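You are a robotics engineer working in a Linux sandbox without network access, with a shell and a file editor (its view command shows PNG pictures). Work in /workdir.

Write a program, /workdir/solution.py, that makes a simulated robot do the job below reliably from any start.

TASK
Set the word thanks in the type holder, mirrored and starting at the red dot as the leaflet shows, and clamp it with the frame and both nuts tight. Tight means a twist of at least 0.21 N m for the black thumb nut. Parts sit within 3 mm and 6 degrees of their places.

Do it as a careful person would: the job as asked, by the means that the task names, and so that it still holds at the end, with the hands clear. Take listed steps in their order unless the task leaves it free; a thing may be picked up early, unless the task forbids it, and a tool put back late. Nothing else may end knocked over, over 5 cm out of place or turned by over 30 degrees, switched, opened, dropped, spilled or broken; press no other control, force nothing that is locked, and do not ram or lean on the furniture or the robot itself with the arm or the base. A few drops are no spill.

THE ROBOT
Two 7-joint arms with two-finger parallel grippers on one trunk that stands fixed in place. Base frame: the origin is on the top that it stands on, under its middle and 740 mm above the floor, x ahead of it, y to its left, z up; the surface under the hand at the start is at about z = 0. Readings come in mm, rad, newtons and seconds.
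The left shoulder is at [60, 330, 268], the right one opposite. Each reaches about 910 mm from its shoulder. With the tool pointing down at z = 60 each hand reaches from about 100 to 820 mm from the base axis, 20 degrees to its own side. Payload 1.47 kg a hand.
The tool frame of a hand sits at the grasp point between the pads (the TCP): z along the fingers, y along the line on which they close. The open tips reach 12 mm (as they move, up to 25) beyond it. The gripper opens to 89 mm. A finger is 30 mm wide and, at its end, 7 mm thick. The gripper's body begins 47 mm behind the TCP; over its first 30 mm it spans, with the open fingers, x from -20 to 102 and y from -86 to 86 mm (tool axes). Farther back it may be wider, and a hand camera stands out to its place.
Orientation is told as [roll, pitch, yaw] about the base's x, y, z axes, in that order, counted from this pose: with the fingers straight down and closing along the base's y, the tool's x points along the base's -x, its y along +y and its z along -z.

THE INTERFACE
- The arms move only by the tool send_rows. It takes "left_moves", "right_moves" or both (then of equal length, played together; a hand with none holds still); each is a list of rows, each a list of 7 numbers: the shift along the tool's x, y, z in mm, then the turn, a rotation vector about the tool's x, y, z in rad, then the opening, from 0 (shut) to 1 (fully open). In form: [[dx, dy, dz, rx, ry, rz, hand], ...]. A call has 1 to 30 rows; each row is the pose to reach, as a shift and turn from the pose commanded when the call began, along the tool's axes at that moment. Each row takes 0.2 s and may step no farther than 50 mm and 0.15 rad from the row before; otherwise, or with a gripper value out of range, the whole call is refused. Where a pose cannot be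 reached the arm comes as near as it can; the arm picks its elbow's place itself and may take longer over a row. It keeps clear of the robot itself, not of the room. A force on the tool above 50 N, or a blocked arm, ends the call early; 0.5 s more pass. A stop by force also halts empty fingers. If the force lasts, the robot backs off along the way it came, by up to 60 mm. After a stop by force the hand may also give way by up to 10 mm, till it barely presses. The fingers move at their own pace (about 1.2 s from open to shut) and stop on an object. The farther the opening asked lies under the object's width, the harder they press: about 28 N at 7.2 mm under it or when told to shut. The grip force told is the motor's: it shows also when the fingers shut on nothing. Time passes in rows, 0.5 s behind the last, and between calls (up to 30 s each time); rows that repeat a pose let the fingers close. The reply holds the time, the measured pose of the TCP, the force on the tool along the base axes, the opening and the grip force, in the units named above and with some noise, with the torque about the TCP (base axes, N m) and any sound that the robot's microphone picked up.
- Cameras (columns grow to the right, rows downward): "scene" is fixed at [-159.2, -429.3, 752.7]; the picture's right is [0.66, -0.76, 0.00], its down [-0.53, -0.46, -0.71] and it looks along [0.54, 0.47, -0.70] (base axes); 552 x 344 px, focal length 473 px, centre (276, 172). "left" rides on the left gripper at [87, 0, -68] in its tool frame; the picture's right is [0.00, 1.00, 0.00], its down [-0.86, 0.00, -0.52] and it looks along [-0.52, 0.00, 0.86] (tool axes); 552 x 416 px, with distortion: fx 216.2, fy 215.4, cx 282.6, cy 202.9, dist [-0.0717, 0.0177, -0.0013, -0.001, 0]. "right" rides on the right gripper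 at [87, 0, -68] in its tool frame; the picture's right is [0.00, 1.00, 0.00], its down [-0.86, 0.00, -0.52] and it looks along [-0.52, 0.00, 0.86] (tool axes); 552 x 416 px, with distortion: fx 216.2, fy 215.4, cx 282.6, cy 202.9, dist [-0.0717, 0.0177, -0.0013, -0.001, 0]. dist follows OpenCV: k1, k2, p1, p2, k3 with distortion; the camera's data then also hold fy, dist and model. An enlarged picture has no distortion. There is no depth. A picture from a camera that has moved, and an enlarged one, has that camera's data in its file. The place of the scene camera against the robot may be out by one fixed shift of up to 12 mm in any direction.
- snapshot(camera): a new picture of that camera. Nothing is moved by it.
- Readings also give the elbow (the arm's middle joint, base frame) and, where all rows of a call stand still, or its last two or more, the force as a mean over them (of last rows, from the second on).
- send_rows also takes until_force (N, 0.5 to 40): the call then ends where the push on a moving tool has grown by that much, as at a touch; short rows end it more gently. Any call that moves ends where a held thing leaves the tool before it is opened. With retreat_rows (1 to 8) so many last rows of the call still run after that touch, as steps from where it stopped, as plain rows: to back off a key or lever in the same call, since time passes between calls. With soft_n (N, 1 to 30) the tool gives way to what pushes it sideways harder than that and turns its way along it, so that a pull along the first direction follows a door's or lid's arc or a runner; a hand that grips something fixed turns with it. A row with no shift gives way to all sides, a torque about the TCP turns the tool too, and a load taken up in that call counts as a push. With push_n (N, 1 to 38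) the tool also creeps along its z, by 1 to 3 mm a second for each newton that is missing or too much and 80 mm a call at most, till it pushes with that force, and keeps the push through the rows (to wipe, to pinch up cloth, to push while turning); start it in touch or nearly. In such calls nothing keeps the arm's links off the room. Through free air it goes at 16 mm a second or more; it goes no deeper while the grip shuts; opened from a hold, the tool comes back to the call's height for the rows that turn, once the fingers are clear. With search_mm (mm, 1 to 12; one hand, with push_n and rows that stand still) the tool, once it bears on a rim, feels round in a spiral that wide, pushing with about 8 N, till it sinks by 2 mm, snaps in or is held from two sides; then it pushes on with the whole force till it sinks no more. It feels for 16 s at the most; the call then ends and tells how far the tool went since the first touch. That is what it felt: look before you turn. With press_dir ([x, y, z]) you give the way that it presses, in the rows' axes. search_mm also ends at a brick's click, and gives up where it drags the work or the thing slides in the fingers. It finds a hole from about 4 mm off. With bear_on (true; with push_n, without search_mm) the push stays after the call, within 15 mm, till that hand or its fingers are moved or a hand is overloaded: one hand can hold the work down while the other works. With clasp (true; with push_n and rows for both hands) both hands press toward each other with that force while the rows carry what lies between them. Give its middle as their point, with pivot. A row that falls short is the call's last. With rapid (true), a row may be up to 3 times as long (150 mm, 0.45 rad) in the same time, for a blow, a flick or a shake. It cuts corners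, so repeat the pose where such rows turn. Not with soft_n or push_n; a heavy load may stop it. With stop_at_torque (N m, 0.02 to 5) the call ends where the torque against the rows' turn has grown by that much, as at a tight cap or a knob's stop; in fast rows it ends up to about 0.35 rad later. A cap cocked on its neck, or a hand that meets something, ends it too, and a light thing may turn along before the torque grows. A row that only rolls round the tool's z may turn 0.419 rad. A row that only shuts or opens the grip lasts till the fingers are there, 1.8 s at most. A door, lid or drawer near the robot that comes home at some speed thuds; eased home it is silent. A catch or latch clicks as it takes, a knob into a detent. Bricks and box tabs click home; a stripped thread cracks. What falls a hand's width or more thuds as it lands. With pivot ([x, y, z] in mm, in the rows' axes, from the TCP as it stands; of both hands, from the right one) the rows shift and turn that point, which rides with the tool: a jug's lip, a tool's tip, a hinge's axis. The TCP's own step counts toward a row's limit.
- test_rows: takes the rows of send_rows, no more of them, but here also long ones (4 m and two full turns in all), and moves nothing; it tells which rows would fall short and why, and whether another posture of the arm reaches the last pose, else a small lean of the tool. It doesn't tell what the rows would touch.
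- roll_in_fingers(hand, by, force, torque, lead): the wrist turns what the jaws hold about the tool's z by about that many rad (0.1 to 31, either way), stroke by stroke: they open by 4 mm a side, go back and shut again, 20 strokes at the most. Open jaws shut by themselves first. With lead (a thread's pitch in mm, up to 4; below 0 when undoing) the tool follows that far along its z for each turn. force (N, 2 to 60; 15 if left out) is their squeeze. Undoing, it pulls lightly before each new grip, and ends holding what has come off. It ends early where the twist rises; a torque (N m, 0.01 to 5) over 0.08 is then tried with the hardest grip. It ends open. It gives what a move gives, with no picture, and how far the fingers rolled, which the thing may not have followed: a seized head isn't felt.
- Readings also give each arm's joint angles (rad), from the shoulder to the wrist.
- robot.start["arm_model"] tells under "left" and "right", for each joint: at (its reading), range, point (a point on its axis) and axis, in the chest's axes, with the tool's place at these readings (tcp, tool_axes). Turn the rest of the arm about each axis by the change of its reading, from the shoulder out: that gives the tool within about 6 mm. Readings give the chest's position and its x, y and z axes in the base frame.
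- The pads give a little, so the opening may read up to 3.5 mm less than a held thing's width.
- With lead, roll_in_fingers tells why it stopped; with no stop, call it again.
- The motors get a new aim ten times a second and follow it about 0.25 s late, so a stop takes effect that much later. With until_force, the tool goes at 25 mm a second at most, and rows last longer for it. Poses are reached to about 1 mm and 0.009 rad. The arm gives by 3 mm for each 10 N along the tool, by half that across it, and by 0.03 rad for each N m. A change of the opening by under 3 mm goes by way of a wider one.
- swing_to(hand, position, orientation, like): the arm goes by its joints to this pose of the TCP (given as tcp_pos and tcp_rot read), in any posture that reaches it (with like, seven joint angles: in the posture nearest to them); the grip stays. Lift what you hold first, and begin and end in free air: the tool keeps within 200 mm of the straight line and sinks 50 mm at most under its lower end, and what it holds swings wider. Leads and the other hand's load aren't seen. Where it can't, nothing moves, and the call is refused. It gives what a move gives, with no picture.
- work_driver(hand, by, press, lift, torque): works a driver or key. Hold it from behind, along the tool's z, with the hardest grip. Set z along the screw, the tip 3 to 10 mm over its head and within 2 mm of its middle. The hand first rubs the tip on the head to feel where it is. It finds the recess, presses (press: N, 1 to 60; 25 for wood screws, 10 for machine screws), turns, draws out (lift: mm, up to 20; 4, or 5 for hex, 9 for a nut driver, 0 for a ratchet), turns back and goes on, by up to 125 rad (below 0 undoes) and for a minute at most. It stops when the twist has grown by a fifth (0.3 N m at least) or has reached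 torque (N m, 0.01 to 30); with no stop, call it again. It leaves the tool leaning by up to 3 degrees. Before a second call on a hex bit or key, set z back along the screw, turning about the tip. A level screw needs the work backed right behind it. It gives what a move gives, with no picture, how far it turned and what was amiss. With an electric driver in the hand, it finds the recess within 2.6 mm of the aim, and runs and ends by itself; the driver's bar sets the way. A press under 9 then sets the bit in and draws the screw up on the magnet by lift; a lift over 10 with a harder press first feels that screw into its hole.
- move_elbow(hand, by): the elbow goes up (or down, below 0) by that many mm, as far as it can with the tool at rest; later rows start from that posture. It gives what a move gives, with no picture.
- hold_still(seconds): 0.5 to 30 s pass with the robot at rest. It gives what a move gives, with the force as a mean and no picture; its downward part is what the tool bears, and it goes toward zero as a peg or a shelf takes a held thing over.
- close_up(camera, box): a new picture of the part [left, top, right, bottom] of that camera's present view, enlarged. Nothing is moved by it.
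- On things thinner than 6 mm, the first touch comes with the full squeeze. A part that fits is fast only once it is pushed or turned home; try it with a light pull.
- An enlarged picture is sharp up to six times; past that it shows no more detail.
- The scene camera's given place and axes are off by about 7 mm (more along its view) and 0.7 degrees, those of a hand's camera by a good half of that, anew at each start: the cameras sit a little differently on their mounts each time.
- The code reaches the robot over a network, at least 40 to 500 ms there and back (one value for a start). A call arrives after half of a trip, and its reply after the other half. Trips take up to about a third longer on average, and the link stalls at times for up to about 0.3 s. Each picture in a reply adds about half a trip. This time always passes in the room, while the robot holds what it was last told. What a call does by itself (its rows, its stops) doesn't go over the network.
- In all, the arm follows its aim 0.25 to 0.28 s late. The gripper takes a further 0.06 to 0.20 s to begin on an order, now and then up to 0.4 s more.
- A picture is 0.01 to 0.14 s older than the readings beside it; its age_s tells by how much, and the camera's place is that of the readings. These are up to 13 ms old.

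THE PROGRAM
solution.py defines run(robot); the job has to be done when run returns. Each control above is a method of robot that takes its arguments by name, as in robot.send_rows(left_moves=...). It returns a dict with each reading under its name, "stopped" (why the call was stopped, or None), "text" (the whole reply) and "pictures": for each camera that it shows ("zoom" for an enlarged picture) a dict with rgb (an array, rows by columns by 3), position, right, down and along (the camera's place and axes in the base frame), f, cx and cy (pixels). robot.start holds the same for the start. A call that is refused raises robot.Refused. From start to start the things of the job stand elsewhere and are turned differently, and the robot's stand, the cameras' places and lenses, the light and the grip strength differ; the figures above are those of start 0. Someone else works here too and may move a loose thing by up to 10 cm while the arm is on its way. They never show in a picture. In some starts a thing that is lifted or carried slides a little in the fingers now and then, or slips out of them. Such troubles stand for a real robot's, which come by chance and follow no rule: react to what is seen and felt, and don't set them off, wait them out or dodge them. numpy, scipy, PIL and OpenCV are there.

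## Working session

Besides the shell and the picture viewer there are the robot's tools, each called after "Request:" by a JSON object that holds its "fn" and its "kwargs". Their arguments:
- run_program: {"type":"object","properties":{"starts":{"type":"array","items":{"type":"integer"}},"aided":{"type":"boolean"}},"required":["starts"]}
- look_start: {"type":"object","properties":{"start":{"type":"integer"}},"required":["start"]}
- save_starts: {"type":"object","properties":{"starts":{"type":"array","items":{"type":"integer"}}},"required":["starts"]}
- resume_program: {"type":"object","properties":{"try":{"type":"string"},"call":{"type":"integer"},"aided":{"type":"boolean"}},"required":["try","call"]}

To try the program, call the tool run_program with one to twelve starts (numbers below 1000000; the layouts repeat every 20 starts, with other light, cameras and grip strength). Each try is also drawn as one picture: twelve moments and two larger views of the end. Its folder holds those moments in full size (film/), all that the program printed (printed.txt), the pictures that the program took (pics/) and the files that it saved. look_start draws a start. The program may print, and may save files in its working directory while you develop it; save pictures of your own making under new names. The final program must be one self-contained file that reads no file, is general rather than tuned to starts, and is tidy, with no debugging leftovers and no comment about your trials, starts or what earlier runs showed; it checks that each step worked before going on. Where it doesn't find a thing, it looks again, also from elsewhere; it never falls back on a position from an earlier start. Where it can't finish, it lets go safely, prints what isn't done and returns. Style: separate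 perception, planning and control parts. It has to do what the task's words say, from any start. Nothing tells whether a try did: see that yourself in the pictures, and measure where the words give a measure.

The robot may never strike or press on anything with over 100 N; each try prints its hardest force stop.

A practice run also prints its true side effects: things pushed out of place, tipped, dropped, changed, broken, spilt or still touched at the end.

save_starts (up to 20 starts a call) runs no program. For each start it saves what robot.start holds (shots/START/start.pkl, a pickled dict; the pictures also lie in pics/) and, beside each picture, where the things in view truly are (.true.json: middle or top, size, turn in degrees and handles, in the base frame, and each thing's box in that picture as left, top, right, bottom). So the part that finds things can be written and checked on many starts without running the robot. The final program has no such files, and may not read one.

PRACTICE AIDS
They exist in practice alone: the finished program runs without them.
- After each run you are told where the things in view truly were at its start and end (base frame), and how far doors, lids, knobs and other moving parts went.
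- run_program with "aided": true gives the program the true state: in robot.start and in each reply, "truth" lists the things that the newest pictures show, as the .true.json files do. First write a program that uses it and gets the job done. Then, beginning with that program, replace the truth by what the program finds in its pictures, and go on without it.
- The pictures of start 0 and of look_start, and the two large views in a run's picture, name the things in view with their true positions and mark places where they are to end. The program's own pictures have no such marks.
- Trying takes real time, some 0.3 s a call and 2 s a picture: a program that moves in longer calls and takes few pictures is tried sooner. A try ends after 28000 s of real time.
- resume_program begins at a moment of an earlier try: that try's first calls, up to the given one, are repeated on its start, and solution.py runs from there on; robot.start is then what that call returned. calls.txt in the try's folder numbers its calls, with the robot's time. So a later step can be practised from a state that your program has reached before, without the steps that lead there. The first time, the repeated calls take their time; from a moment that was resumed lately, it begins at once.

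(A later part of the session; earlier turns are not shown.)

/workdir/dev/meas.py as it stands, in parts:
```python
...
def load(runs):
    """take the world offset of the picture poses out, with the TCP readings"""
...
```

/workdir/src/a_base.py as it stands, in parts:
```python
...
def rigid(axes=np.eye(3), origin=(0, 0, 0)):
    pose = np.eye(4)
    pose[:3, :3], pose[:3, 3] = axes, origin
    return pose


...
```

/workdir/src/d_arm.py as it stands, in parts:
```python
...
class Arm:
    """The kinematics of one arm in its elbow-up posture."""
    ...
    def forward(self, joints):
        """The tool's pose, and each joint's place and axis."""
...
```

```bash
cd /workdir && cat src/c_see.py src/d_arm.py src/f_hand.py dev/x_collect2.py
```

```text
# ======================================================================================
# Perception
# ======================================================================================

NOMINAL_MOUNT = shift(86.6, 0, -68.2) @ turn("y", -31.143) @ turn("z", 90)
MOUNT_SPREAD = np.array([4, 4, 4, 0.005, 0.005, 0.005])
EDGE_NOISE = 0.4  # mm per sample, made generous because neighbouring samples err alike
FREE = np.array([20, 20, 20, 0.5, 0.5, 0.5])
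SAME_LEVEL = np.array([20, 20, 0.1, 0.001, 0.001, 0.5])


class Camera:
    """A hand camera's true place on its tool, and the offset of its reported poses."""

    def __init__(self, picture):
        self.lens = np.array([[picture["f"], 0, picture["cx"]],
                              [0, picture.get("fy", picture["f"]), picture["cy"]], [0, 0, 1]])
        self.distortion = np.array(picture.get("dist", np.zeros(5)), float)
        self.size = np.array(picture["rgb"].shape[1::-1])
        self.mount = NOMINAL_MOUNT
        self.offset = np.eye(4)
        self.pairs = []

    def compare(self, reported, measured):
        """Takes in the tool's pose as a picture tells it and as the arm tells it."""
        self.pairs.append((reported, measured))
        axes = spin(np.mean([to_step(b @ inverse(a))[3:] for a, b in self.pairs], 0))
        self.offset = rigid(axes, np.mean([b[:3, 3] - axes @ a[:3, 3] for a, b in self.pairs], 0))

    def box(self, tool, points, margin):
        """The part of the plain picture that shows these points with a margin (mm)."""
        local = moved(inverse(tool @ self.mount), points)
        local[:, 2] = local[:, 2].clip(20)
        rays = at_height((local[:, :2] / local[:, 2:]).clip(-1.5, 1.5), 1)
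        pixels = cv2.projectPoints(rays, np.zeros(3), np.zeros(3), self.lens, self.distortion)[0][:, 0]
        border = margin * self.lens[0, 0] / local[:, 2:]
        low = (pixels - border).min(0).clip(0, self.size - 40)
        high = (pixels + border).max(0).clip(low + 40, self.size)
        return [int(value) for value in (*low, *high)]


class View:
    """An enlarged picture of a hand camera."""

    def __init__(self, picture, camera, gap):
        self.camera, self.gap = camera, gap
        self.focal, self.centre = picture["f"], np.array([picture["cx"], picture["cy"]])
        axes = Rotation.from_matrix(np.transpose([picture[key] for key in ("right", "down", "along")]))
        self.reported_tool = rigid(axes.as_matrix(), picture["position"]) @ inverse(NOMINAL_MOUNT)
        self.colours = cv2.GaussianBlur(picture["rgb"].astype(np.float32), (0, 0), 0.8)
        self.brightness = float(np.percentile(self.colours[::4, ::4, 0], 80))
        self.shades = np.log(self.colours + 0.15 * self.brightness + 1)
        self.size = np.array(self.colours.shape[1::-1])

    @property
    def tool(self):
        return self.camera.offset @ self.reported_tool

    @property
    def pose(self):
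        return self.tool @ self.camera.mount

    @property
    def eye(self):
        return self.pose[:3, 3]

    def pixels(self, points):
        local = moved(inverse(self.pose), points)
        return local[..., :2] / local[..., 2:].clip(1) * self.focal + self.centre

    def inside(self, pixels):
        return ((pixels > 3) & (pixels < self.size - 4)).all(-1)

    def shows(self, points, others=()):
        """Which points lie in the picture, hidden neither by the hand nor by other parts."""
        seen, eye = self.inside(self.pixels(points)), self.eye
        for part in (Part(hand_shape(round(self.gap)), self.tool), *others):
            seen &= ~part.hides(points, eye, 0.5)
        return seen


def sample(image, pixels):
    pixels = pixels.astype(np.float32)
    return cv2.remap(image, pixels[..., 0], pixels[..., 1], cv2.INTER_LINEAR, borderMode=cv2.BORDER_REPLICATE)


def ramp(values, zero, one):
    return np.clip((values - zero) / (one - zero), 0, 1)


def likeness(colour, rgb, brightness):
    """From 0 to 1, how much pixels look like one of the parts' colours."""
    red, green, blue = np.moveaxis(rgb + 2.0, -1, 0)
    if colour == "brass":
        return ramp(blue / red, 0.55, 0.35) * ramp(green / red, 0.35, 0.5)
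    if colour == "black":
        return ramp(np.maximum(red, blue) / brightness, 0.65, 0.45) * ramp(blue / red, 0.35, 0.55)
    if colour == "cream":
        return ramp(red / brightness, 0.5, 0.7) * ramp(blue / red, 0.3, 0.45)
    if colour == "blue":
        return ramp(blue / red, 1.05, 1.25)
    if colour == "red":
        return ramp(green / red, 0.72, 0.55) * ramp(blue / green, 0.6, 0.8)
    return ramp(blue / red, 0.7, 0.85) * ramp(blue / red, 1.45, 1.25)


def colour_score(view, part, others=()):
    """The share of a part's visible skin that has its colours."""
    if not part.shape.dabs:
        return 1.0
    eye, values = view.eye, [np.zeros(1)]
    for colour, places, normal in part.shape.dabs:
        points = moved(part.pose, places)
        if unit(eye - points.mean(0)) @ part.pose[:3, :3] @ normal > 0.3:
            points = points[view.shows(points, others) & ~part.hides(points, eye, -0.1)]
            if len(points):
                values.append(likeness(colour, sample(view.colours, view.pixels(points)[None])[0], view.brightness))
    return float(np.concatenate(values).mean())


def facing_edges(part, eye):
    """Places, directions and weights of the edges that a part shows to an eye (own frame)."""
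    edges, eye = part.shape.edges, moved(inverse(part.pose), eye)
    places, along, outward = edges[:, :3], edges[:, 3:6], edges[:, 6:9]
    across = np.cross(along, unit(places - eye))
    weights, across = length(across), unit(across)
    agreement = (across * outward).sum(1)
    outline = abs(agreement) > np.where(edges[:, 10] > 0, 0.707, 0.96)
    weights = weights * np.where(outline, 1, edges[:, 10])
    for solid in part.shape.solids:
        weights[solid.hides(places, eye, -0.03)] = 0
    bulge = np.where(outline[:, None], across * np.sign(agreement)[:, None], outward)
    places = places + edges[:, 9:10] * (bulge - np.sqrt(2) * outward)
    keep = weights > 0.1
    return places[keep], along[keep], weights[keep]


class Matches:
    """For each visible edge sample of a part, the nearby edge in a view, as a plane of sight."""

    LEAST_CONTRAST = 0.02

    def __init__(self, view, part, others, reach):
        places, along, weights = facing_edges(part, view.eye)
        points = moved(part.pose, places)
        seen = view.shows(points, others) if part.shape.solids else view.inside(view.pixels(points))
        self.view, self.places, self.expected = view, places[seen], weights[seen]
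        self.weights, self.planes, self.pixel = np.zeros(0), np.zeros((0, 3)), 1.0
        if not seen.any():
            return
        pixels = view.pixels(points[seen])
        tangents = unit(view.pixels(moved(part.pose, self.places + 0.1 * along[seen])) - pixels)
        normals = tangents[:, ::-1] * (1, -1)
        self.pixel = moved(inverse(view.pose), points[seen])[:, 2].mean() / view.focal
        offsets, contrast = self.strongest_steps(pixels, tangents, normals, max(2.0, reach / self.pixel))
        rays = at_height((pixels + offsets[:, None] * normals - view.centre) / view.focal, 1)
        self.planes = unit(np.cross(rays, at_height(tangents, 0)))
        self.weights = self.expected * ramp(contrast, self.LEAST_CONTRAST, 2.5 * self.LEAST_CONTRAST)

    def strongest_steps(self, pixels, tangents, normals, reach):
        steps = 0.5 * np.arange(-int(2 * reach) - 2, int(2 * reach) + 3)
        lines = pixels[:, None] + steps[None, :, None] * normals[:, None]
        profiles = np.mean([sample(self.view.shades, lines + k * tangents[:, None]) for k in (-2, 0, 2)], 0)
        slopes = length(profiles[:, 2:] - profiles[:, :-2])
        before, here, after, steps = slopes[:, :-2], slopes[:, 1:-1], slopes[:, 2:], steps[2:-2]
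        merit = np.sqrt(here) * (here > before) * (here >= after) * np.exp(-(steps / reach) ** 2)
        best = np.arange(len(pixels)), merit.argmax(1)
        bend = before[best] - 2 * here[best] + after[best] - 1e-9
        fraction = (0.5 * (before[best] - after[best]) / bend).clip(-1, 1)
        return steps[best[1]] + 0.5 * fraction, here[best] * (merit[best] > 0)

    def misses(self, pose):
        """How far each sample lies off its plane, and the slopes by the pose and by the mount."""
        relative = inverse(self.view.pose) @ pose
        points, planes = moved(relative, self.places), self.planes @ relative[:3, :3]
        slopes = np.c_[planes, np.cross(self.places, planes), -self.planes, np.cross(self.planes, points)]
        return (points * self.planes).sum(1), slopes

    def share(self, pose):
        """The share of the expected edges that is found in place."""
        close = ramp(abs(self.misses(pose)[0]) / max(0.3, self.pixel), 1.5, 0.8)
        return float(self.weights @ close / (self.expected.sum() + 3))


def fit(part, views, reaches=(2, 1.2, 0.7, 0.4), spread=FREE, others=(), finger_views=()):
    """The part moved onto its edges in the views. With views of the fingers, the place of
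    the camera on the tool is fitted as well."""
    pose, camera = part.pose, views[0].camera
    stiffness = (EDGE_NOISE / np.r_[spread, MOUNT_SPREAD if finger_views else np.full(6, 1e-6)]) ** 2
    for reach in reaches:
        found = [(Matches(view, Part(part.shape, pose), others, reach), False) for view in views]
        found += [(Matches(view, Part(finger_outline(view.gap), view.tool), (), min(reach, 1)), True)
                  for view in finger_views]
        for _ in range(4):
            drift = np.r_[to_step(inverse(part.pose) @ pose), to_step(inverse(NOMINAL_MOUNT) @ camera.mount)]
            drift[6:] *= bool(finger_views)
            curvature, pull = np.diag(stiffness), stiffness * drift
            for matches, on_tool in found:
                misses, slopes = matches.misses(matches.view.tool if on_tool else pose)
                slopes[:, :6] *= not on_tool
                scale = max(0.15, reach / 3, 0.5 * matches.pixel)
                weights = matches.weights / (1 + (misses / scale) ** 2) / max(1, 2.5 * matches.pixel) ** 2
                weights = weights * (10 if on_tool else 1)
                curvature += slopes.T * weights @ slopes
                pull = pull + slopes.T @ (weights * misses)
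            step = -np.linalg.solve(curvature, pull)
            pose = pose @ from_step(step[:6])
            if finger_views:
                camera.mount = camera.mount @ from_step(step[6:])
    return Part(part.shape, pose)


def score(part, views, others=()):
    """From 0 to 1, how well a part's edges and colours agree with the views."""
    return float(np.mean([Matches(view, part, others, 0.6).share(part.pose) * colour_score(view, part, others)
                          for view in views]))


def sweep(view, shape, attitudes, centre, radius, cell):
    """Slides a shape, in each attitude, over the level square round a centre.
    Gives (merit, part) for each attitude at its best place."""
    bins, slide = 12, int(radius / cell)
    half = slide + int(1.5 * shape.radius / cell) + 4
    steps = np.arange(-half, half + 1) * cell
    pixels = view.pixels(grid(steps, steps, [0]) + centre).reshape(len(steps), len(steps), 2)
    eye = view.eye
    blur = 0.5 * cell * view.focal / length(eye - centre)
    flat = sample(cv2.GaussianBlur(view.shades, (0, 0), blur), pixels)
    along_x, along_y = (cv2.Sobel(flat, -1, *order) / 8 for order in ((0, 1), (1, 0)))
    doubled = ((along_x + 1j * along_y) ** 2).sum(-1)
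    strength = np.sqrt(abs(doubled))
    strength, heading = view.inside(pixels) * strength ** 2 / (strength ** 2 + 0.04 ** 2), np.angle(doubled)
    answers = np.float32([cv2.GaussianBlur(strength * (np.cos(heading - 2 * np.pi * k / bins).clip(0) ** 2 - 0.15),
                                           (0, 0), 0.8) for k in range(bins)])
    windows = np.lib.stride_tricks.sliding_window_view(answers, (2 * slide + 1,) * 2, (1, 2))
    results = []
    for attitude in attitudes:
        pose = shift(*centre) @ attitude @ shift(*-shape.middle)
        places, along, weights = (values[::2] for values in facing_edges(Part(shape, pose), eye))
        rays = moved(pose, np.array([places, places + 0.1 * along])) - eye
        spots, ahead = (rays * (centre[2] - eye[2]) / rays[..., 2:] + eye - centre)[..., :2]
        normal = np.arctan2(*(ahead - spots).T[::-1]) + np.pi / 2
        cells = (np.round(spots / cell).astype(int) + half - slide).clip(0, 2 * (half - slide))
        patches = windows[np.round(normal / np.pi * bins).astype(int) % bins, cells[:, 0], cells[:, 1]]
        merits = np.tensordot(np.float32(weights), patches, 1) / (weights.sum() + 10)
        best = np.array(np.unravel_index(merits.argmax(), merits.shape))
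        results.append((float(merits.max()), Part(shape, shift(*(best - slide) * cell) @ pose)))
    return results


def leaders(candidates, count):
    """The best of (merit, part), leaving out near copies."""
    chosen = []
    for _, part in sorted(candidates, key=lambda candidate: -candidate[0]):
        if all(part.shape is not other.shape or np.any(np.array(apart(part.pose, other.pose)) > (8, 14))
               for other in chosen):
            chosen.append(part)
        if len(chosen) == count:
            break
    return chosen


def yaws(step, span=360):
    return [turn("z", yaw) for yaw in np.arange(0, span, step)]


# ======================================================================================
# Planning: the arms
# ======================================================================================

class Arm:
    """The kinematics of one arm in its elbow-up posture."""

    FREE_JOINTS = [0, 1, 3, 4, 5, 6]
    INNER_RADIUS = 330  # paths bend round the shoulder so that the elbow need not fold up

    def __init__(self, model, chest):
        self.zero = np.array(model["at"])
        self.points = moved(chest, model["point"])
        self.axes = unit(np.array(model["axis"]) @ chest[:3, :3].T)
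        self.tool = chest @ rigid(np.transpose(model["tool_axes"]), model["tcp"])
        self.shoulder = self.points[0]

    def forward(self, joints):
        """The tool's pose, and each joint's place and axis."""
        axes, origin = np.eye(3), np.zeros(3)
        places, directions = np.empty((7, 3)), np.empty((7, 3))
        for i, (point, axis) in enumerate(zip(self.points, self.axes)):
            places[i], directions[i] = axes @ point + origin, axes @ axis
            axes = axes @ spin(axis * (joints[i] - self.zero[i]))
            origin = places[i] - axes @ point
        return rigid(axes, origin) @ self.tool, places, directions

    def first_guess(self, goal):
        reach = moved(goal, (0, 0, -250)) - self.shoulder
        joints = np.array([np.arctan2(reach[1], reach[0]) * self.axes[0, 2], 0, 0, 2, 0, 1.2, 0])
        pose, _, directions = self.forward(joints)
        joints[6] = np.arctan2(np.cross(pose[:3, 0], goal[:3, 0]) @ directions[6],
                               pose[:3, 0] @ goal[:3, 0])
        return joints

    def solve(self, goal, near=None):
        """Joint angles that reach a pose, or None."""
        joints = self.first_guess(goal) if near is None else near.copy()
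        for _ in range(40):
            pose, places, directions = self.forward(joints)
            twist = cv2.Rodrigues(goal[:3, :3] @ pose[:3, :3].T)[0].ravel()
            error = np.r_[(goal[:3, 3] - pose[:3, 3]) / 300, twist]
            if length(error) < 0.004:
                if near is None:
                    joints[[4, 6]] = (joints[[4, 6]] + np.pi) % (2 * np.pi) - np.pi
                return joints
            slopes = np.c_[np.cross(directions, pose[:3, 3] - places) / 300, directions]
            slopes = slopes[self.FREE_JOINTS]
            step = np.linalg.solve(slopes @ slopes.T + 1e-3 * np.eye(6), slopes @ error)
            joints[self.FREE_JOINTS] += step * min(1, 0.35 / abs(step).max())
        return None

    def strain(self, goal):
        """0 for an easy posture, rising toward the joints' ends; infinite out of reach."""
        joints = self.solve(goal)
        if joints is None:
            return np.inf
        excess = np.array([(joints[3] - 2.7) / 0.4, (0.9 - joints[3]) / 0.4,
                           (abs(joints[4]) - 1.2) / 1.2, (0.45 - abs(joints[5])) / 0.35,
                           (abs(joints[6]) - 2.3) / 0.6]).clip(0)
        return np.inf if excess.max() > 1 else float(excess @ excess)

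    def path(self, start, goal, wrist):
        """Poses from start to goal; the tool turns the way round that the last joint allows."""
        def lean_and_yaw(pose):
            lean = swing(-UP, pose[:3, 2])
            level = spin(-lean) @ pose[:3, :3] @ DOWN[:3, :3]
            return lean, np.arctan2(level[1, 0], level[0, 0])

        (lean0, yaw0), (lean1, yaw1) = lean_and_yaw(start), lean_and_yaw(goal)
        inner = min(self.INNER_RADIUS, *(length((p[:3, 3] - self.shoulder)[:2]) for p in (start, goal)))

        def poses(sweep):
            for share in np.linspace(0, 1, 13)[1:]:
                place = (1 - share) * start[:3, 3] + share * goal[:3, 3] - self.shoulder
                place[:2] *= max(1, inner / length(place[:2]))
                axes = spin((1 - share) * lean0 + share * lean1) @ spin(UP * (yaw0 + share * sweep))
                yield rigid(axes, place + self.shoulder) @ DOWN

        sweep = (yaw1 - yaw0 + np.pi) % (2 * np.pi) - np.pi
        joints = self.solve(goal)
        if joints is not None:
            sense = np.sign(self.forward(joints)[2][6, 2])
            for pose in list(poses(sweep))[-2::-1] + [start]:
                earlier = self.solve(pose, joints)
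                joints = joints if earlier is None else earlier
            sweep += sense * 2 * np.pi * round((joints[6] - wrist) / (2 * np.pi))
        return list(poses(sweep))


# ======================================================================================
# Control: one hand
# ======================================================================================

class Setback(Exception):
    """A step did not work; it may be tried again after a new look."""


class Hand:
    """Moves one arm by rows, keeps track of its commanded pose and takes its pictures."""

    MOST_ROWS = 30

    def __init__(self, robot, side):
        start = robot.start
        self.robot, self.side, self.reading = robot, side, start
        self.arm = Arm(start["arm_model"][side], rigid(np.transpose(start["chest axes"]), start["chest position"]))
        self.sign = float(np.sign(self.arm.shoulder[1]))
        self.camera = Camera(start["pictures"][side])
        self.aim, self.opening, self.settled = self.pose, self.gap, False

    def value(self, name):
        return self.reading[f"{self.side}_{name}"]

    @property
    def pose(self):
        return rigid(Rotation.from_euler("xyz", self.value("tcp_rot")).as_matrix(), self.value("tcp_pos")) @ DOWN

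    @property
    def gap(self):
        return self.value("finger_gap")

    def rows(self, poses):
        share = float(np.clip(self.opening / FULL_GAP, 0, 1))
        return {f"{self.side}_moves": [[*map(float, to_step(inverse(self.aim) @ pose)), share] for pose in poses]}

    def send(self, poses, **options):
        """Plays one row for each pose; tells why that ended early, or None."""
        self.settled = False
        for first in range(0, len(poses), self.MOST_ROWS):
            batch = poses[first:first + self.MOST_ROWS]
            self.reading = self.robot.send_rows(**self.rows(batch), **options)
            reason = self.reading["stopped"] or ("out of reach" if "out of reach" in self.reading["text"] else None)
            self.aim = self.pose if reason else batch[-1]
            if reason:
                return reason
        return None

    def paced(self, waypoints, stride):
        """Evenly spaced poses along the waypoints, a stride (mm) apart at most."""
        corners = [self.aim, *waypoints]
        efforts = [max(1e-6, *(np.array(apart(a, b)) / (stride, min(8, stride)))) for a, b in zip(corners, corners[1:])]
        marks = np.r_[0, np.cumsum(efforts)]
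        stations = np.interp(np.linspace(0, marks[-1], int(marks[-1]) + 2)[1:], marks, np.arange(len(marks)))
        legs = stations.astype(int).clip(max=len(efforts) - 1)
        return [between(corners[leg], corners[leg + 1], station - leg) for leg, station in zip(legs, stations)]

    def move(self, *waypoints, stride=30.0):
        reason = self.send(self.paced(waypoints, stride))
        if reason:
            raise Setback(f"the {self.side} hand stopped: {reason}")

    def set_gap(self, gap):
        self.opening = gap
        self.send([self.aim])

    def rest(self):
        if not self.settled:
            self.reading, self.settled = self.robot.hold_still(seconds=0.5), True

    def look(self, points, margin):
        """An enlarged picture round the points."""
        self.rest()
        reply = self.robot.close_up(camera=self.side, box=self.camera.box(self.pose, points, margin))
        view = View(reply["pictures"]["zoom"], self.camera, self.gap)
        self.camera.compare(view.reported_tool, self.pose)
        return view

import pickle
LOG=[]
def run(robot):
    hands=[Hand(robot,s) for s in('left','right')]
    orig=robot.close_up
    class W:
        def __getattr__(s,k): return getattr(robot,k)
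        def close_up(s,**kw):
            r=orig(**kw);s.pic=r['pictures']['zoom'];s.truth=r.get('truth');return r
    w=W()
    for h in hands:h.robot=w
    def look(h,P,m,tag):
        h.look(np.array(P,float).reshape(-1,3),m);LOG.append(dict(tag=tag,h=h.side,pic=w.pic,pose=h.pose,gap=h.gap,truth=w.truth))
    def go(h,g):
        try:h.move(*h.arm.path(h.aim,g,h.value('joint angles')[6]),stride=45)
        except Setback as e:print(e,g[:3,3].round(),[l for l in h.reading['text'].split('\n') if 'reach' in l])
    park=lambda h:shift(330,h.sign*370,400)@turn('z',h.sign*120)@DOWN
    for h in hands: go(h,shift(345,h.sign*230,330)@DOWN@turn('z',-h.sign*30))
    for h in hands:
        go(h,shift(345,h.sign*200,330)@turn('z',180)@DOWN)
        look(h,grid((70,520),(-450,450),[0]),0,'wide')
        look(h,grid((90,480),(h.sign*0,h.sign*500),[0]),0,'side')
        look(h,grid((100,480),(-250,250),[0]),0,'mid')
    for h in hands:
        go(h,shift(340,h.sign*180,200)@turn('z',h.sign*90)@DOWN)
        for g in (22,89):
            h.set_gap(g);h.rest();look(h,moved(h.pose,finger_outline(g).edges[:,:3]),9,'fingers')
        go(h,park(h))
    tr=robot.start['truth'];hc=[t for t in tr if 'holder' in t['name']][0];fx=[t for t in tr if 'frame' in t['name']][0]['centre']
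    def view(h,P,opts):
        c=[]
        for k,(yaw,off,pit) in enumerate(opts):
            g=shift(*P)@turn('z',yaw)@turn('y',pit)@DOWN@shift(*-np.array(off));cam=(g@NOMINAL_MOUNT)[:3,3]
            if cam[0]>fx[0]+70 or length(cam[:2])<160 or length(g[:2,3])<200 or length((cam-h.arm.shoulder)[:2])<140: continue
            c.append((h.arm.strain(g)+abs(off[0])/200+abs(pit)/60+apart(h.aim,g)[1]/900,k,g))
        if not c or min(c)[0]>50: print('noview',P);return False
        go(h,min(c)[2]);return True
    for h in hands:
        for t in tr:
            if ('letter' in t['name'] or 'nut' in t['name']) and t['centre'][1]*h.sign>0:
                P=np.array([*t['centre'][:2],20.])
                if view(h,P,[(y,o,p) for y in range(0,360,30) for o in((0,0,90),(-60,0,90),(90,0,90),(70,90,110),(70,-90,110),(130,0,140)) for p in (0,20)]):look(h,P,42,t['name'])
        P=np.array([*hc['centre'][:2],25.])
        for y in (0,180):
            if view(h,P,[(hc['yaw']+90+y+d,o,p) for d in(-90,-60,-30,0,30,60) for o in((30,0,150),) for p in(0,15)]):look(h,moved(shift(*P)@turn('z',hc['yaw'])@shift(z=-17),HOLDER.corners),10,'holder')
        go(h,park(h))
    pickle.dump(dict(log=LOG,start={s:{k:v for k,v in robot.start['pictures'][s].items()} for s in('left','right')},truth=tr),open('log.pkl','wb'))
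```

Request:
{"fn": "run_program", "kwargs": {"starts": [0,2,3,5,6,7,12,16,18,19], "aided": true}}

```text
start 0: the program ran to its end; ended at 114 s after 66 calls; force stops 0; side effects: none; picture: runs/009_start0/film.png
truly, at the start (base frame, mm): type holder middle [322.0, 4.0, 30.0], turned -88.0 degrees; letter t type middle [357.0, 155.0, 25.0], turned 7.0 degrees; letter h type middle [266.0, -173.0, 25.0], turned 129.0 degrees; letter a type middle [288.0, 214.0, 25.0], turned 137.0 degrees; letter n type middle [331.0, -203.0, 25.0], turned 18.0 degrees; letter k type middle [422.0, 245.0, 25.0], turned -11.0 degrees; letter s type middle [221.0, 236.0, 25.0], turned -110.0 degrees; blue clamp frame middle [447.0, 8.0, 21.0], turned -88.0 degrees; black thumb nut middle [398.0, -148.0, 15.0], turned 16.0 degrees; black thumb nut middle [408.0, -269.0, 15.0], turned -13.0 degrees; type project board middle [362.0, 5.0, 9.0], turned -88.0 degrees; leaflet middle [639.0, -3.0, 133.0], turned -90.0 degrees
truly, at the end (base frame, mm): type holder middle [322.0, 4.0, 30.0], turned -88.0 degrees; letter t type middle [357.0, 155.0, 25.0], turned 7.0 degrees; letter h type middle [266.0, -173.0, 25.0], turned 129.0 degrees; letter a type middle [288.0, 214.0, 25.0], turned 137.0 degrees; letter n type middle [331.0, -203.0, 25.0], turned 18.0 degrees; letter k type middle [422.0, 245.0, 25.0], turned -11.0 degrees; letter s type middle [221.0, 236.0, 25.0], turned -110.0 degrees; blue clamp frame middle [447.0, 8.0, 21.0], turned -88.0 degrees; black thumb nut middle [398.0, -148.0, 15.0], turned 16.0 degrees; black thumb nut middle [408.0, -269.0, 15.0], turned -13.0 degrees

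start 2: the program ran to its end; ended at 91 s after 66 calls; force stops 0; side effects: none; picture: runs/009_start2/film.png
truly, at the start (base frame, mm): type holder middle [345.0, -24.0, 30.0], turned -95.0 degrees; letter t type middle [409.0, 141.0, 25.0], turned -63.0 degrees; letter h type middle [256.0, -187.0, 25.0], turned 69.0 degrees; letter a type middle [260.0, 213.0, 25.0], turned -149.0 degrees; letter n type middle [233.0, -286.0, 25.0], turned 36.0 degrees; letter k type middle [392.0, 263.0, 25.0], turned 35.0 degrees; letter s type middle [353.0, 327.0, 17.0], turned 153.0 degrees; blue clamp frame middle [455.0, -10.0, 21.0], turned -90.0 degrees; black thumb nut middle [432.0, -195.0, 15.0], turned -155.0 degrees; black thumb nut middle [397.0, -320.0, 11.0], turned -2.0 degrees; type project board middle [370.0, -10.0, 9.0], turned -90.0 degrees; leaflet middle [635.0, -10.0, 133.0], turned -90.0 degrees
truly, at the end (base frame, mm): type holder middle [345.0, -24.0, 30.0], turned -95.0 degrees; letter t type middle [409.0, 141.0, 25.0], turned -63.0 degrees; letter h type middle [256.0, -187.0, 25.0], turned 69.0 degrees; letter a type middle [260.0, 213.0, 25.0], turned -149.0 degrees; letter n type middle [233.0, -286.0, 25.0], turned 36.0 degrees; letter k type middle [392.0, 263.0, 25.0], turned 35.0 degrees; letter s type middle [353.0, 327.0, 17.0], turned 153.0 degrees; blue clamp frame middle [455.0, -10.0, 21.0], turned -90.0 degrees; black thumb nut middle [432.0, -195.0, 15.0], turned -155.0 degrees; black thumb nut middle [397.0, -320.0, 11.0], turned -2.0 degrees

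start 3: the program ran to its end; ended at 96 s after 66 calls; force stops 4, the hardest at 55 N; side effects: none; picture: runs/009_start3/film.png
truly, at the start (base frame, mm): type holder middle [230.0, -10.0, 30.0], turned -90.0 degrees; letter t type middle [281.0, 154.0, 25.0], turned -48.0 degrees; letter h type middle [254.0, -197.0, 25.0], turned -131.0 degrees; letter a type middle [136.0, 112.0, 25.0], turned -57.0 degrees; letter n type middle [206.0, -339.0, 11.0], turned -76.0 degrees; letter k type middle [287.0, 261.0, 25.0], turned 37.0 degrees; letter s type middle [193.0, 227.0, 25.0], turned -22.0 degrees; blue clamp frame middle [355.0, -10.0, 21.0], turned -90.0 degrees; black thumb nut middle [300.0, -195.0, 15.0], turned 90.0 degrees; black thumb nut middle [280.0, -387.0, 7.0], turned -124.0 degrees; leaflet middle [538.0, -53.0, 133.0], turned -89.0 degrees; type project board middle [270.0, -10.0, 9.0], turned -90.0 degrees
truly, at the end (base frame, mm): type holder middle [230.0, -10.0, 30.0], turned -90.0 degrees; letter t type middle [281.0, 154.0, 25.0], turned -48.0 degrees; letter h type middle [254.0, -197.0, 25.0], turned -131.0 degrees; letter a type middle [136.0, 112.0, 25.0], turned -57.0 degrees; letter n type middle [206.0, -339.0, 11.0], turned -76.0 degrees; letter k type middle [287.0, 261.0, 25.0], turned 37.0 degrees; letter s type middle [193.0, 227.0, 25.0], turned -22.0 degrees; blue clamp frame middle [355.0, -10.0, 21.0], turned -90.0 degrees; black thumb nut middle [300.0, -195.0, 15.0], turned 90.0 degrees; black thumb nut middle [280.0, -387.0, 7.0], turned -124.0 degrees
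the left hand stopped: stopped in row 7 (left hand): the force on the tool passed its limit at 50 N (the readings are from after the stop); the commanded pose is now the measured one [330. 370. 400.] []
the right hand stopped: stopped in row 7 (right hand): the force on the tool passed its limit at 51 N (the readings are from after the stop); the commanded pose is now the measured one [ 330. -370.  400.] []
the left hand stopped: stopped in row 10 (left hand): the force on the tool passed its limit at 55 N (the readings are from after the stop); the commanded pose is now the measured one [330. 370. 400.] []
the right hand stopped: stopped in row 6 (right hand): the arm was blocked (hand on something outside); the commanded pose is now the measured one [ 393. -403.  130.] []
the right hand stopped: stopped in row 10 (right hand): the force on the tool passed its limit at 55 N (the readings are from after the stop); the commanded pose is now the measured one [ 330. -370.  400.] []

start 5: the program ran to its end; ended at 113 s after 67 calls; force stops 0; side effects: none; picture: runs/009_start5/film.png
truly, at the start (base frame, mm): type holder middle [209.0, -113.0, 28.0], turned -120.0 degrees; letter t type middle [385.0, 96.0, 25.0], turned 144.0 degrees; letter h type middle [339.0, -250.0, 25.0], turned -156.0 degrees; letter a type middle [294.0, 117.0, 25.0], turned -36.0 degrees; letter n type middle [251.0, -304.0, 25.0], turned 60.0 degrees; letter k type middle [360.0, 158.0, 25.0], turned 47.0 degrees; letter s type middle [414.0, 246.0, 17.0], turned -91.0 degrees; blue clamp frame middle [455.0, -110.0, 21.0], turned -90.0 degrees; black thumb nut middle [390.0, -255.0, 15.0], turned 106.0 degrees; black thumb nut middle [365.0, -347.0,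 15.0], turned 81.0 degrees; leaflet middle [635.0, -125.0, 133.0], turned -91.0 degrees; type project board middle [370.0, -110.0, 9.0], turned -90.0 degrees
truly, at the end (base frame, mm): type holder middle [209.0, -113.0, 28.0], turned -120.0 degrees; letter t type middle [385.0, 96.0, 25.0], turned 144.0 degrees; letter h type middle [339.0, -250.0, 25.0], turned -156.0 degrees; letter a type middle [294.0, 117.0, 25.0], turned -36.0 degrees; letter n type middle [251.0, -304.0, 25.0], turned 60.0 degrees; letter k type middle [360.0, 158.0, 25.0], turned 47.0 degrees; letter s type middle [414.0, 246.0, 17.0], turned -91.0 degrees; blue clamp frame middle [455.0, -110.0, 21.0], turned -90.0 degrees; black thumb nut middle [390.0, -255.0, 15.0], turned 106.0 degrees; black thumb nut middle [365.0, -347.0, 15.0], turned 81.0 degrees

start 6: the program ran to its end; ended at 84 s after 66 calls; force stops 0; side effects: none; picture: runs/009_start6/film.png
truly, at the start (base frame, mm): type holder middle [244.0, 63.0, 30.0], turned 105.0 degrees; letter t type middle [345.0, 127.0, 25.0], turned -102.0 degrees; letter h type middle [144.0, -124.0, 12.0], turned -9.0 degrees; letter a type middle [189.0, 241.0, 25.0], turned 134.0 degrees; letter n type middle [273.0, -252.0, 25.0], turned 76.0 degrees; letter k type middle [375.0, 299.0, 25.0], turned 38.0 degrees; letter s type middle [308.0, 311.0, 25.0], turned -174.0 degrees; blue clamp frame middle [405.0, 40.0, 21.0], turned -90.0 degrees; black thumb nut middle [350.0, -58.0, 15.0], turned 90.0 degrees; black thumb nut middle [338.0, -179.0, 15.0], turned 148.0 degrees; type project board middle [320.0, 40.0, 9.0], turned -90.0 degrees; leaflet middle [585.0, 40.0, 133.0], turned -90.0 degrees
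truly, at the end (base frame, mm): type holder middle [244.0, 63.0, 30.0], turned 105.0 degrees; letter t type middle [345.0, 127.0, 25.0], turned -102.0 degrees; letter h type middle [144.0, -124.0, 12.0], turned -9.0 degrees; letter a type middle [189.0, 241.0, 25.0], turned 134.0 degrees; letter n type middle [273.0, -252.0, 25.0], turned 76.0 degrees; letter k type middle [375.0, 299.0, 25.0], turned 38.0 degrees; letter s type middle [308.0, 311.0, 25.0], turned -174.0 degrees; blue clamp frame middle [405.0, 40.0, 21.0], turned -90.0 degrees; black thumb nut middle [350.0, -58.0, 15.0], turned 90.0 degrees; black thumb nut middle [338.0, -179.0, 15.0], turned 148.0 degrees

start 7: the program ran to its end; ended at 106 s after 66 calls; force stops 0; side effects: none; picture: runs/009_start7/film.png
truly, at the start (base frame, mm): type holder middle [327.0, -30.0, 30.0], turned -91.0 degrees; letter t type middle [370.0, 173.0, 25.0], turned 94.0 degrees; letter h type middle [267.0, -185.0, 25.0], turned -13.0 degrees; letter a type middle [250.0, 57.0, 25.0], turned -79.0 degrees; letter n type middle [231.0, -245.0, 25.0], turned 54.0 degrees; letter k type middle [373.0, 248.0, 25.0], turned -179.0 degrees; letter s type middle [195.0, 249.0, 8.0], turned -44.0 degrees; blue clamp frame middle [452.0, -32.0, 21.0], turned -91.0 degrees; black thumb nut middle [389.0, -111.0, 15.0], turned -175.0 degrees; black thumb nut middle [367.0, -273.0, 15.0], turned -14.0 degrees; leaflet middle [635.0, -10.0, 133.0], turned -90.0 degrees; type project board middle [367.0, -31.0, 9.0], turned -91.0 degrees
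truly, at the end (base frame, mm): type holder middle [327.0, -30.0, 30.0], turned -91.0 degrees; letter t type middle [370.0, 173.0, 25.0], turned 94.0 degrees; letter h type middle [267.0, -185.0, 25.0], turned -13.0 degrees; letter a type middle [250.0, 57.0, 25.0], turned -79.0 degrees; letter n type middle [231.0, -245.0, 25.0], turned 54.0 degrees; letter k type middle [373.0, 248.0, 25.0], turned -179.0 degrees; letter s type middle [195.0, 249.0, 8.0], turned -44.0 degrees; blue clamp frame middle [452.0, -32.0, 21.0], turned -91.0 degrees; black thumb nut middle [389.0, -111.0, 15.0], turned -175.0 degrees; black thumb nut middle [367.0, -273.0, 15.0], turned -14.0 degrees

start 12: the program ran to its end; ended at 123 s after 66 calls; force stops 0; side effects: none; picture: runs/009_start12/film.png
truly, at the start (base frame, mm): type holder middle [215.0, 25.0, 28.0], turned -96.0 degrees; letter t type middle [372.0, 137.0, 25.0], turned -109.0 degrees; letter h type middle [331.0, -177.0, 25.0], turned -77.0 degrees; letter a type middle [261.0, 208.0, 25.0], turned -103.0 degrees; letter n type middle [218.0, -243.0, 22.0], turned 116.0 degrees; letter k type middle [395.0, 350.0, 17.0], turned 155.0 degrees; letter s type middle [275.0, 322.0, 17.0], turned -103.0 degrees; blue clamp frame middle [458.0, -17.0, 21.0], turned -89.0 degrees; black thumb nut middle [439.0, -190.0, 15.0], turned 14.0 degrees; black thumb nut middle [378.0, -278.0, 15.0], turned 105.0 degrees; type project board middle [373.0, -18.0, 9.0], turned -89.0 degrees; leaflet middle [635.0, -10.0, 133.0], turned -90.0 degrees
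truly, at the end (base frame, mm): type holder middle [215.0, 25.0, 28.0], turned -96.0 degrees; letter t type middle [372.0, 137.0, 25.0], turned -109.0 degrees; letter h type middle [331.0, -177.0, 25.0], turned -77.0 degrees; letter a type middle [261.0, 208.0, 25.0], turned -103.0 degrees; letter n type middle [218.0, -243.0, 22.0], turned 116.0 degrees; letter k type middle [395.0, 350.0, 17.0], turned 155.0 degrees; letter s type middle [275.0, 322.0, 17.0], turned -103.0 degrees; blue clamp frame middle [458.0, -17.0, 21.0], turned -89.0 degrees; black thumb nut middle [439.0, -190.0, 15.0], turned 14.0 degrees; black thumb nut middle [378.0, -278.0, 15.0], turned 105.0 degrees

start 16: the program ran to its end; ended at 91 s after 67 calls; force stops 0; side effects: none; picture: runs/009_start16/film.png
truly, at the start (base frame, mm): type holder middle [306.0, -122.0, 30.0], turned -57.0 degrees; letter t type middle [400.0, 43.0, 25.0], turned 119.0 degrees; letter h type middle [295.0, -275.0, 25.0], turned 140.0 degrees; letter a type middle [267.0, 26.0, 25.0], turned 63.0 degrees; letter n type middle [239.0, -361.0, 25.0], turned 24.0 degrees; letter k type middle [376.0, 139.0, 25.0], turned 167.0 degrees; letter s type middle [338.0, 124.0, 25.0], turned 16.0 degrees; blue clamp frame middle [455.0, -110.0, 21.0], turned -90.0 degrees; black thumb nut middle [430.0, -267.0, 15.0], turned -139.0 degrees; black thumb nut middle [428.0, -420.0, 11.0], turned 32.0 degrees; leaflet middle [635.0, -110.0, 133.0], turned -90.0 degrees; type project board middle [370.0, -110.0, 9.0], turned -90.0 degrees
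truly, at the end (base frame, mm): type holder middle [306.0, -122.0, 30.0], turned -57.0 degrees; letter t type middle [400.0, 43.0, 25.0], turned 119.0 degrees; letter h type middle [295.0, -275.0, 25.0], turned 140.0 degrees; letter a type middle [267.0, 26.0, 25.0], turned 63.0 degrees; letter n type middle [239.0, -361.0, 25.0], turned 24.0 degrees; letter k type middle [376.0, 139.0, 25.0], turned 167.0 degrees; letter s type middle [338.0, 124.0, 25.0], turned 16.0 degrees; blue clamp frame middle [455.0, -110.0, 21.0], turned -90.0 degrees; black thumb nut middle [430.0, -267.0, 15.0], turned -139.0 degrees; black thumb nut middle [428.0, -420.0, 11.0], turned 32.0 degrees

start 18: the program ran to its end; ended at 82 s after 66 calls; force stops 7, the hardest at 67 N; side effects: none; picture: runs/009_start18/film.png
truly, at the start (base frame, mm): type holder middle [220.0, -23.0, 30.0], turned 87.0 degrees; letter t type middle [290.0, 184.0, 25.0], turned -172.0 degrees; letter h type middle [177.0, -216.0, 25.0], turned 45.0 degrees; letter a type middle [183.0, 211.0, 25.0], turned -169.0 degrees; letter n type middle [227.0, -340.0, 17.0], turned 164.0 degrees; letter k type middle [288.0, 283.0, 25.0], turned 83.0 degrees; letter s type middle [97.0, 234.0, 8.0], turned -162.0 degrees; blue clamp frame middle [355.0, -10.0, 21.0], turned -90.0 degrees; black thumb nut middle [297.0, -154.0, 15.0], turned 147.0 degrees; black thumb nut middle [313.0, -244.0, 15.0], turned 108.0 degrees; leaflet middle [538.0, -62.0, 133.0], turned -89.0 degrees; type project board middle [270.0, -10.0, 9.0], turned -90.0 degrees
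truly, at the end (base frame, mm): type holder middle [220.0, -23.0, 30.0], turned 87.0 degrees; letter t type middle [290.0, 184.0, 25.0], turned -172.0 degrees; letter h type middle [177.0, -216.0, 25.0], turned 45.0 degrees; letter a type middle [183.0, 211.0, 25.0], turned -169.0 degrees; letter n type middle [227.0, -340.0, 17.0], turned 164.0 degrees; letter k type middle [288.0, 283.0, 25.0], turned 83.0 degrees; letter s type middle [97.0, 234.0, 8.0], turned -162.0 degrees; blue clamp frame middle [355.0, -10.0, 21.0], turned -90.0 degrees; black thumb nut middle [297.0, -154.0, 15.0], turned 147.0 degrees; black thumb nut middle [313.0, -244.0, 15.0], turned 108.0 degrees
the right hand stopped: stopped in row 8 (right hand): the force on the tool passed its limit at 55 N (the readings are from after the stop); the commanded pose is now the measured one [ 345. -230.  330.] []
the right hand stopped: stopped in row 4 (right hand): the force on the tool passed its limit at 50 N (the readings are from after the stop); the commanded pose is now the measured one [ 345. -200.  330.] []
the left hand stopped: stopped in row 7 (left hand): the force on the tool passed its limit at 60 N (the readings are from after the stop); the commanded pose is now the measured one [330. 370. 400.] []
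the right hand stopped: stopped in row 3 (right hand): the force on the tool passed its limit at 50 N (the readings are from after the stop); the commanded pose is now the measured one [ 340. -180.  200.] []
the right hand stopped: stopped in row 5 (right hand): the force on the tool passed its limit at 50 N (the readings are from after the stop); the commanded pose is now the measured one [ 330. -370.  400.] []
the left hand stopped: stopped in row 10 (left hand): the force on the tool passed its limit at 66 N (the readings are from after the stop); the commanded pose is now the measured one [330. 370. 400.] []
the right hand stopped: stopped in row 15 (right hand): the force on the tool passed its limit at 67 N (the readings are from after the stop); the commanded pose is now the measured one [ 330. -370.  400.] []

start 19: the program ran to its end; ended at 105 s after 68 calls; force stops 2, the hardest at 52 N; side effects: none; picture: runs/009_start19/film.png
truly, at the start (base frame, mm): type holder middle [182.0, 84.0, 30.0], turned 50.0 degrees; letter t type middle [324.0, 294.0, 25.0], turned 125.0 degrees; letter h type middle [106.0, -69.0, 21.0], turned 117.0 degrees; letter a type middle [137.0, 229.0, 25.0], turned -58.0 degrees; letter n type middle [116.0, -154.0, 23.0], turned -100.0 degrees; letter k type middle [272.0, 363.0, 25.0], turned 102.0 degrees; letter s type middle [172.0, 349.0, 25.0], turned -171.0 degrees; blue clamp frame middle [355.0, 90.0, 21.0], turned -90.0 degrees; black thumb nut middle [265.0, -104.0, 15.0], turned 86.0 degrees; black thumb nut middle [241.0, -201.0, 15.0], turned 167.0 degrees; leaflet middle [542.0, 100.0, 133.0], turned -90.0 degrees; type project board middle [270.0, 90.0, 9.0], turned -90.0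 degrees
truly, at the end (base frame, mm): type holder middle [182.0, 84.0, 30.0], turned 50.0 degrees; letter t type middle [324.0, 294.0, 25.0], turned 125.0 degrees; letter h type middle [106.0, -69.0, 21.0], turned 117.0 degrees; letter a type middle [137.0, 229.0, 25.0], turned -58.0 degrees; letter n type middle [116.0, -154.0, 23.0], turned -100.0 degrees; letter k type middle [272.0, 363.0, 25.0], turned 102.0 degrees; letter s type middle [172.0, 349.0, 25.0], turned -171.0 degrees; blue clamp frame middle [355.0, 90.0, 21.0], turned -90.0 degrees; black thumb nut middle [265.0, -104.0, 15.0], turned 86.0 degrees; black thumb nut middle [241.0, -201.0, 15.0], turned 167.0 degrees
the right hand stopped: stopped in row 5 (right hand): the force on the tool passed its limit at 50 N (the readings are from after the stop); the commanded pose is now the measured one [ 330. -370.  400.] []
the right hand stopped: stopped in row 11 (right hand): the force on the tool passed its limit at 52 N (the readings are from after the stop); the commanded pose is now the measured one [ 330. -370.  400.] []
```

View /workdir/runs/009_start18/film.png

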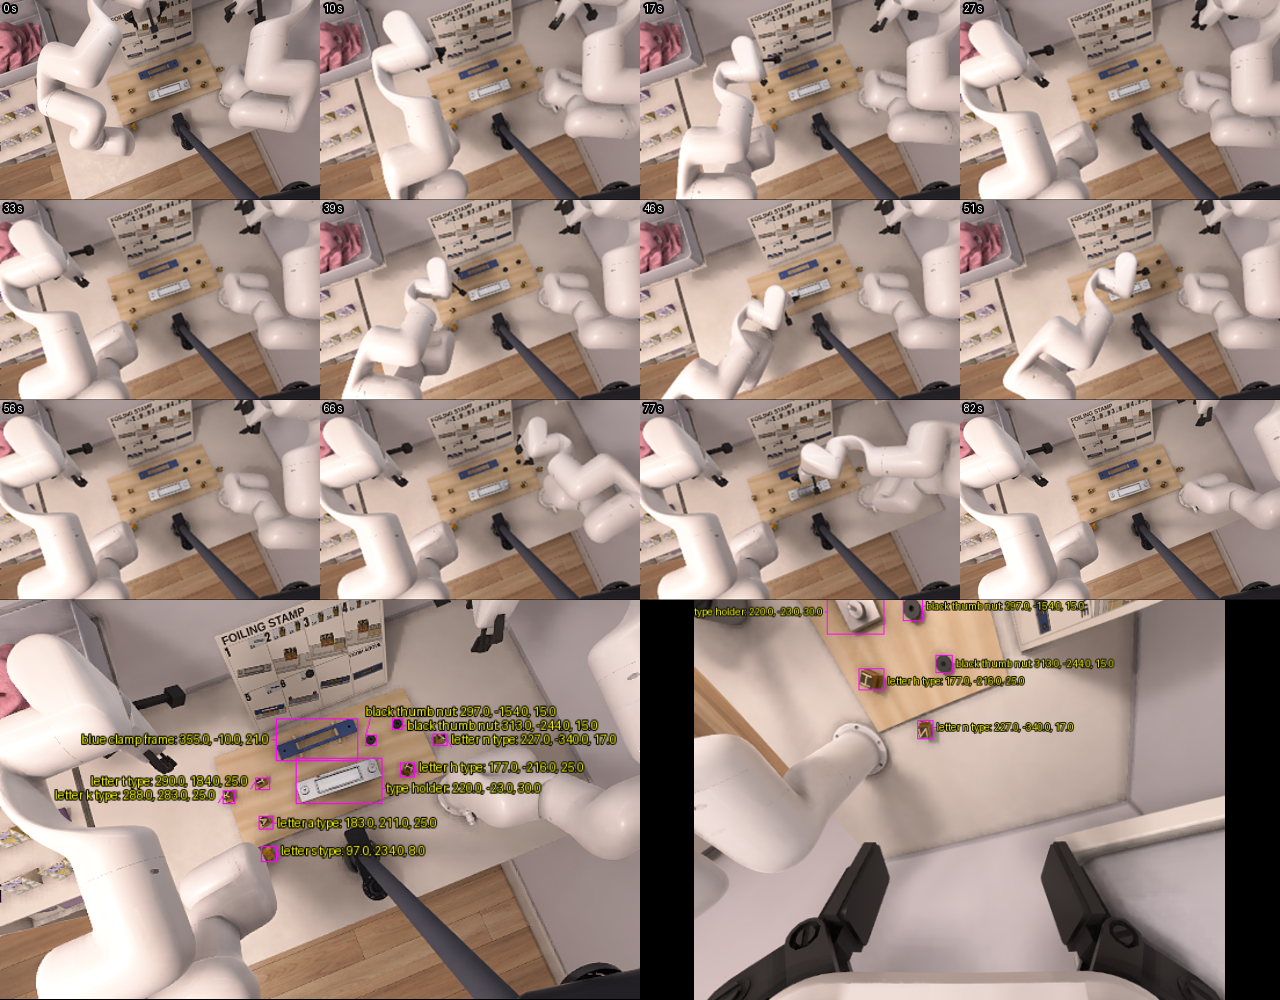

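```bash
cd /workdir && ls runs/009_start18 runs/009_start18/film; cut -c1-260 runs/009_start18/calls.txt | head -30; cat dev/mont.py
```

```text
runs/009_start18:
calls.txt
film
film.png
log.pkl
pics
printed.txt
solution.py

runs/009_start18/film:
00_0s.png
01_10s.png
02_17s.png
03_27s.png
04_33s.png
05_39s.png
06_46s.png
07_51s.png
08_56s.png
09_66s.png
10_77s.png
11_82s.png
1 2.5 s send_rows
2 4.5 s send_rows
3 9.7 s send_rows
4 10.8 s hold_still
5 10.8 s close_up
6 10.9 s close_up
7 11.0 s close_up
8 12.2 s send_rows
9 13.3 s hold_still
10 13.3 s close_up
11 13.4 s close_up
12 13.5 s close_up
13 16.5 s send_rows
14 18.3 s send_rows
15 19.3 s hold_still
16 19.4 s close_up
17 21.2 s send_rows
18 22.2 s hold_still
19 22.3 s close_up
20 24.3 s send_rows
21 25.5 s send_rows
22 27.2 s send_rows
23 28.3 s hold_still
24 28.3 s close_up
25 30.1 s send_rows
26 31.2 s hold_still
27 31.2 s close_up
28 32.8 s send_rows
29 34.9 s send_rows
30 36.0 s hold_still
import sys,numpy as np
from PIL import Image,ImageDraw
# mont.py out cols scale rot files...
out,cols,scale,rot=sys.argv[1],int(sys.argv[2]),float(sys.argv[3]),int(sys.argv[4])
fs=sys.argv[5:]
ims=[Image.open(f).convert('RGB').rotate(rot) for f in fs]
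w=int(max(i.width for i in ims)*scale);h=int(max(i.height for i in ims)*scale)
M=Image.new('RGB',(w*cols,h*((len(ims)+cols-1)//cols)))
for k,(i,f) in enumerate(zip(ims,fs)):
    i=i.resize((int(i.width*scale),int(i.height*scale)),Image.LANCZOS);ImageDraw.Draw(i).text((2,2),f.split('/')[-1],fill=(255,0,0))
    M.paste(i,(k%cols*w,k//cols*h))
M.save(out)
```

```bash
cd /workdir && cat > dev/lib.py <<'E'
import glob,pickle,sys,os
for f in sorted(glob.glob('/workdir/src/*.py')): exec(compile(open(f).read(),f,'exec'))
np.set_printoptions(precision=2,suppress=True,linewidth=170)
E
python3 - <<'E'
exec(open('dev/lib.py').read())
for n in range(20):
    s=pickle.load(open(f'shots/{n}/start.pkl','rb'))
    o=[]
    for sd in('left','right'):
        a=Arm(s['arm_model'][sd],rigid(np.transpose(s['chest axes']),s['chest position']))
        p=a.forward(np.array(s[sd+'_joint angles']))[1]
        o+=[np.array(s[sd+'_tcp_pos']).round(),p[5].round()]
    print(n,*o)
for n in (3,18,19):
    L=pickle.load(open(f'runs/009_start{n}/log.pkl','rb'))
    for e in L['log']:
        if e['tag'] in('wide','fingers'):print(n,e['tag'],e['h'],e['pose'][:3,3],e['pose'][:2,0])
E
python3 dev/mont.py dev/m.png 3 0.85 0 shots/3/pics/*scene.png shots/18/pics/*scene.png shots/19/pics/*scene.png runs/009_start3/film/11* runs/009_start18/film/02* runs/009_start19/film/11*
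```

```text
0 [383.  83. 285.] [323. 131. 531.] [ 409. -216.  326.] [ 352. -265.  572.]
1 [385.  74. 341.] [325. 121. 588.] [ 385. -257.  290.] [ 328. -307.  537.]
2 [380.  94. 305.] [321. 142. 552.] [ 375. -271.  304.] [ 317. -321.  550.]
3 [462.  17. 301.] [403.  64. 548.] [ 352. -301.  330.] [ 294. -351.  577.]
4 [449. 112. 267.] [383. 149. 514.] [ 379. -265.  338.] [ 322. -315.  584.]
5 [462. -20. 308.] [407.  31. 555.] [ 465. -406.  296.] [ 394. -377.  544.]
6 [359. 157. 331.] [302. 207. 577.] [ 412. -210.  302.] [ 355. -260.  549.]
7 [481. 129. 257.] [412. 162. 504.] [ 385. -256.  284.] [ 328. -307.  531.]
8 [458. 324. 284.] [385. 303. 531.] [383. -83. 300.] [ 324. -131.  547.]
9 [458.  63. 227.] [396. 106. 474.] [ 420. -351.  296.] [ 350. -322.  542.]
10 [350. 175. 329.] [294. 226. 576.] [ 444. -130.  289.] [ 379. -169.  536.]
11 [510.  54. 351.] [447.  98. 598.] [ 364. -382.  318.] [ 297. -346.  564.]
12 [378. 102. 290.] [318. 148. 537.] [ 397. -238.  282.] [ 340. -289.  529.]
13 [401. 232. 274.] [346. 286. 521.] [ 450. -105.  280.] [ 385. -144.  527.]
14 [462. -17. 314.] [406.  34. 562.] [ 361. -382.  357.] [ 295. -344.  604.]
15 [383.  81. 323.] [324. 129. 570.] [ 410. -214.  327.] [ 353. -264.  574.]
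16 [463.   1. 306.] [405.  50. 552.] [ 347. -352.  358.] [ 282. -315.  604.]
17 [387.  59. 292.] [328. 108. 539.] [ 356. -295.  357.] [ 291. -334.  604.]
18 [463.  -6. 331.] [406.  44. 578.] [ 340. -356.  357.] [ 276. -316.  604.]
19 [337. 199. 348.] [280. 248. 595.] [458. -64. 262.] [ 395. -107.  509.]
3 wide left [344.8 199.8 330.6] [ 1. -0.]
3 wide right [ 344.3 -200.9  330.4] [1. 0.]
3 fingers left [340.5 179.  200.4] [-0. -1.]
3 fingers left [340.5 179.  200.4] [-0. -1.]
3 fingers right [ 338.9 -180.   199.9] [-0.  1.]
3 fingers right [ 338.7 -180.2  199.9] [-0.  1.]
18 wide left [345.5 201.4 330.3] [ 1. -0.]
18 wide right [ 324.3 -346.9  351.9] [-0.64 -0.76]
18 fingers left [341.4 181.4 199.6] [-0. -1.]
18 fingers left [341.4 181.4 199.6] [-0. -1.]
18 fingers right [ 319.7 -346.6  346.4] [-0.5  -0.86]
18 fingers right [ 319.6 -346.6  346.3] [-0.5  -0.86]
19 wide left [345.5 200.3 329.9] [ 1. -0.]
19 wide right [ 345.4 -199.9  330. ] [1. 0.]
19 fingers left [340.  180.1 200.3] [-0. -1.]
19 fingers left [340.1 180.1 200.3] [-0. -1.]
19 fingers right [ 339.7 -180.1  200. ] [-0.  1.]
19 fingers right [ 339.7 -180.1  199.9] [-0.  1.]
```

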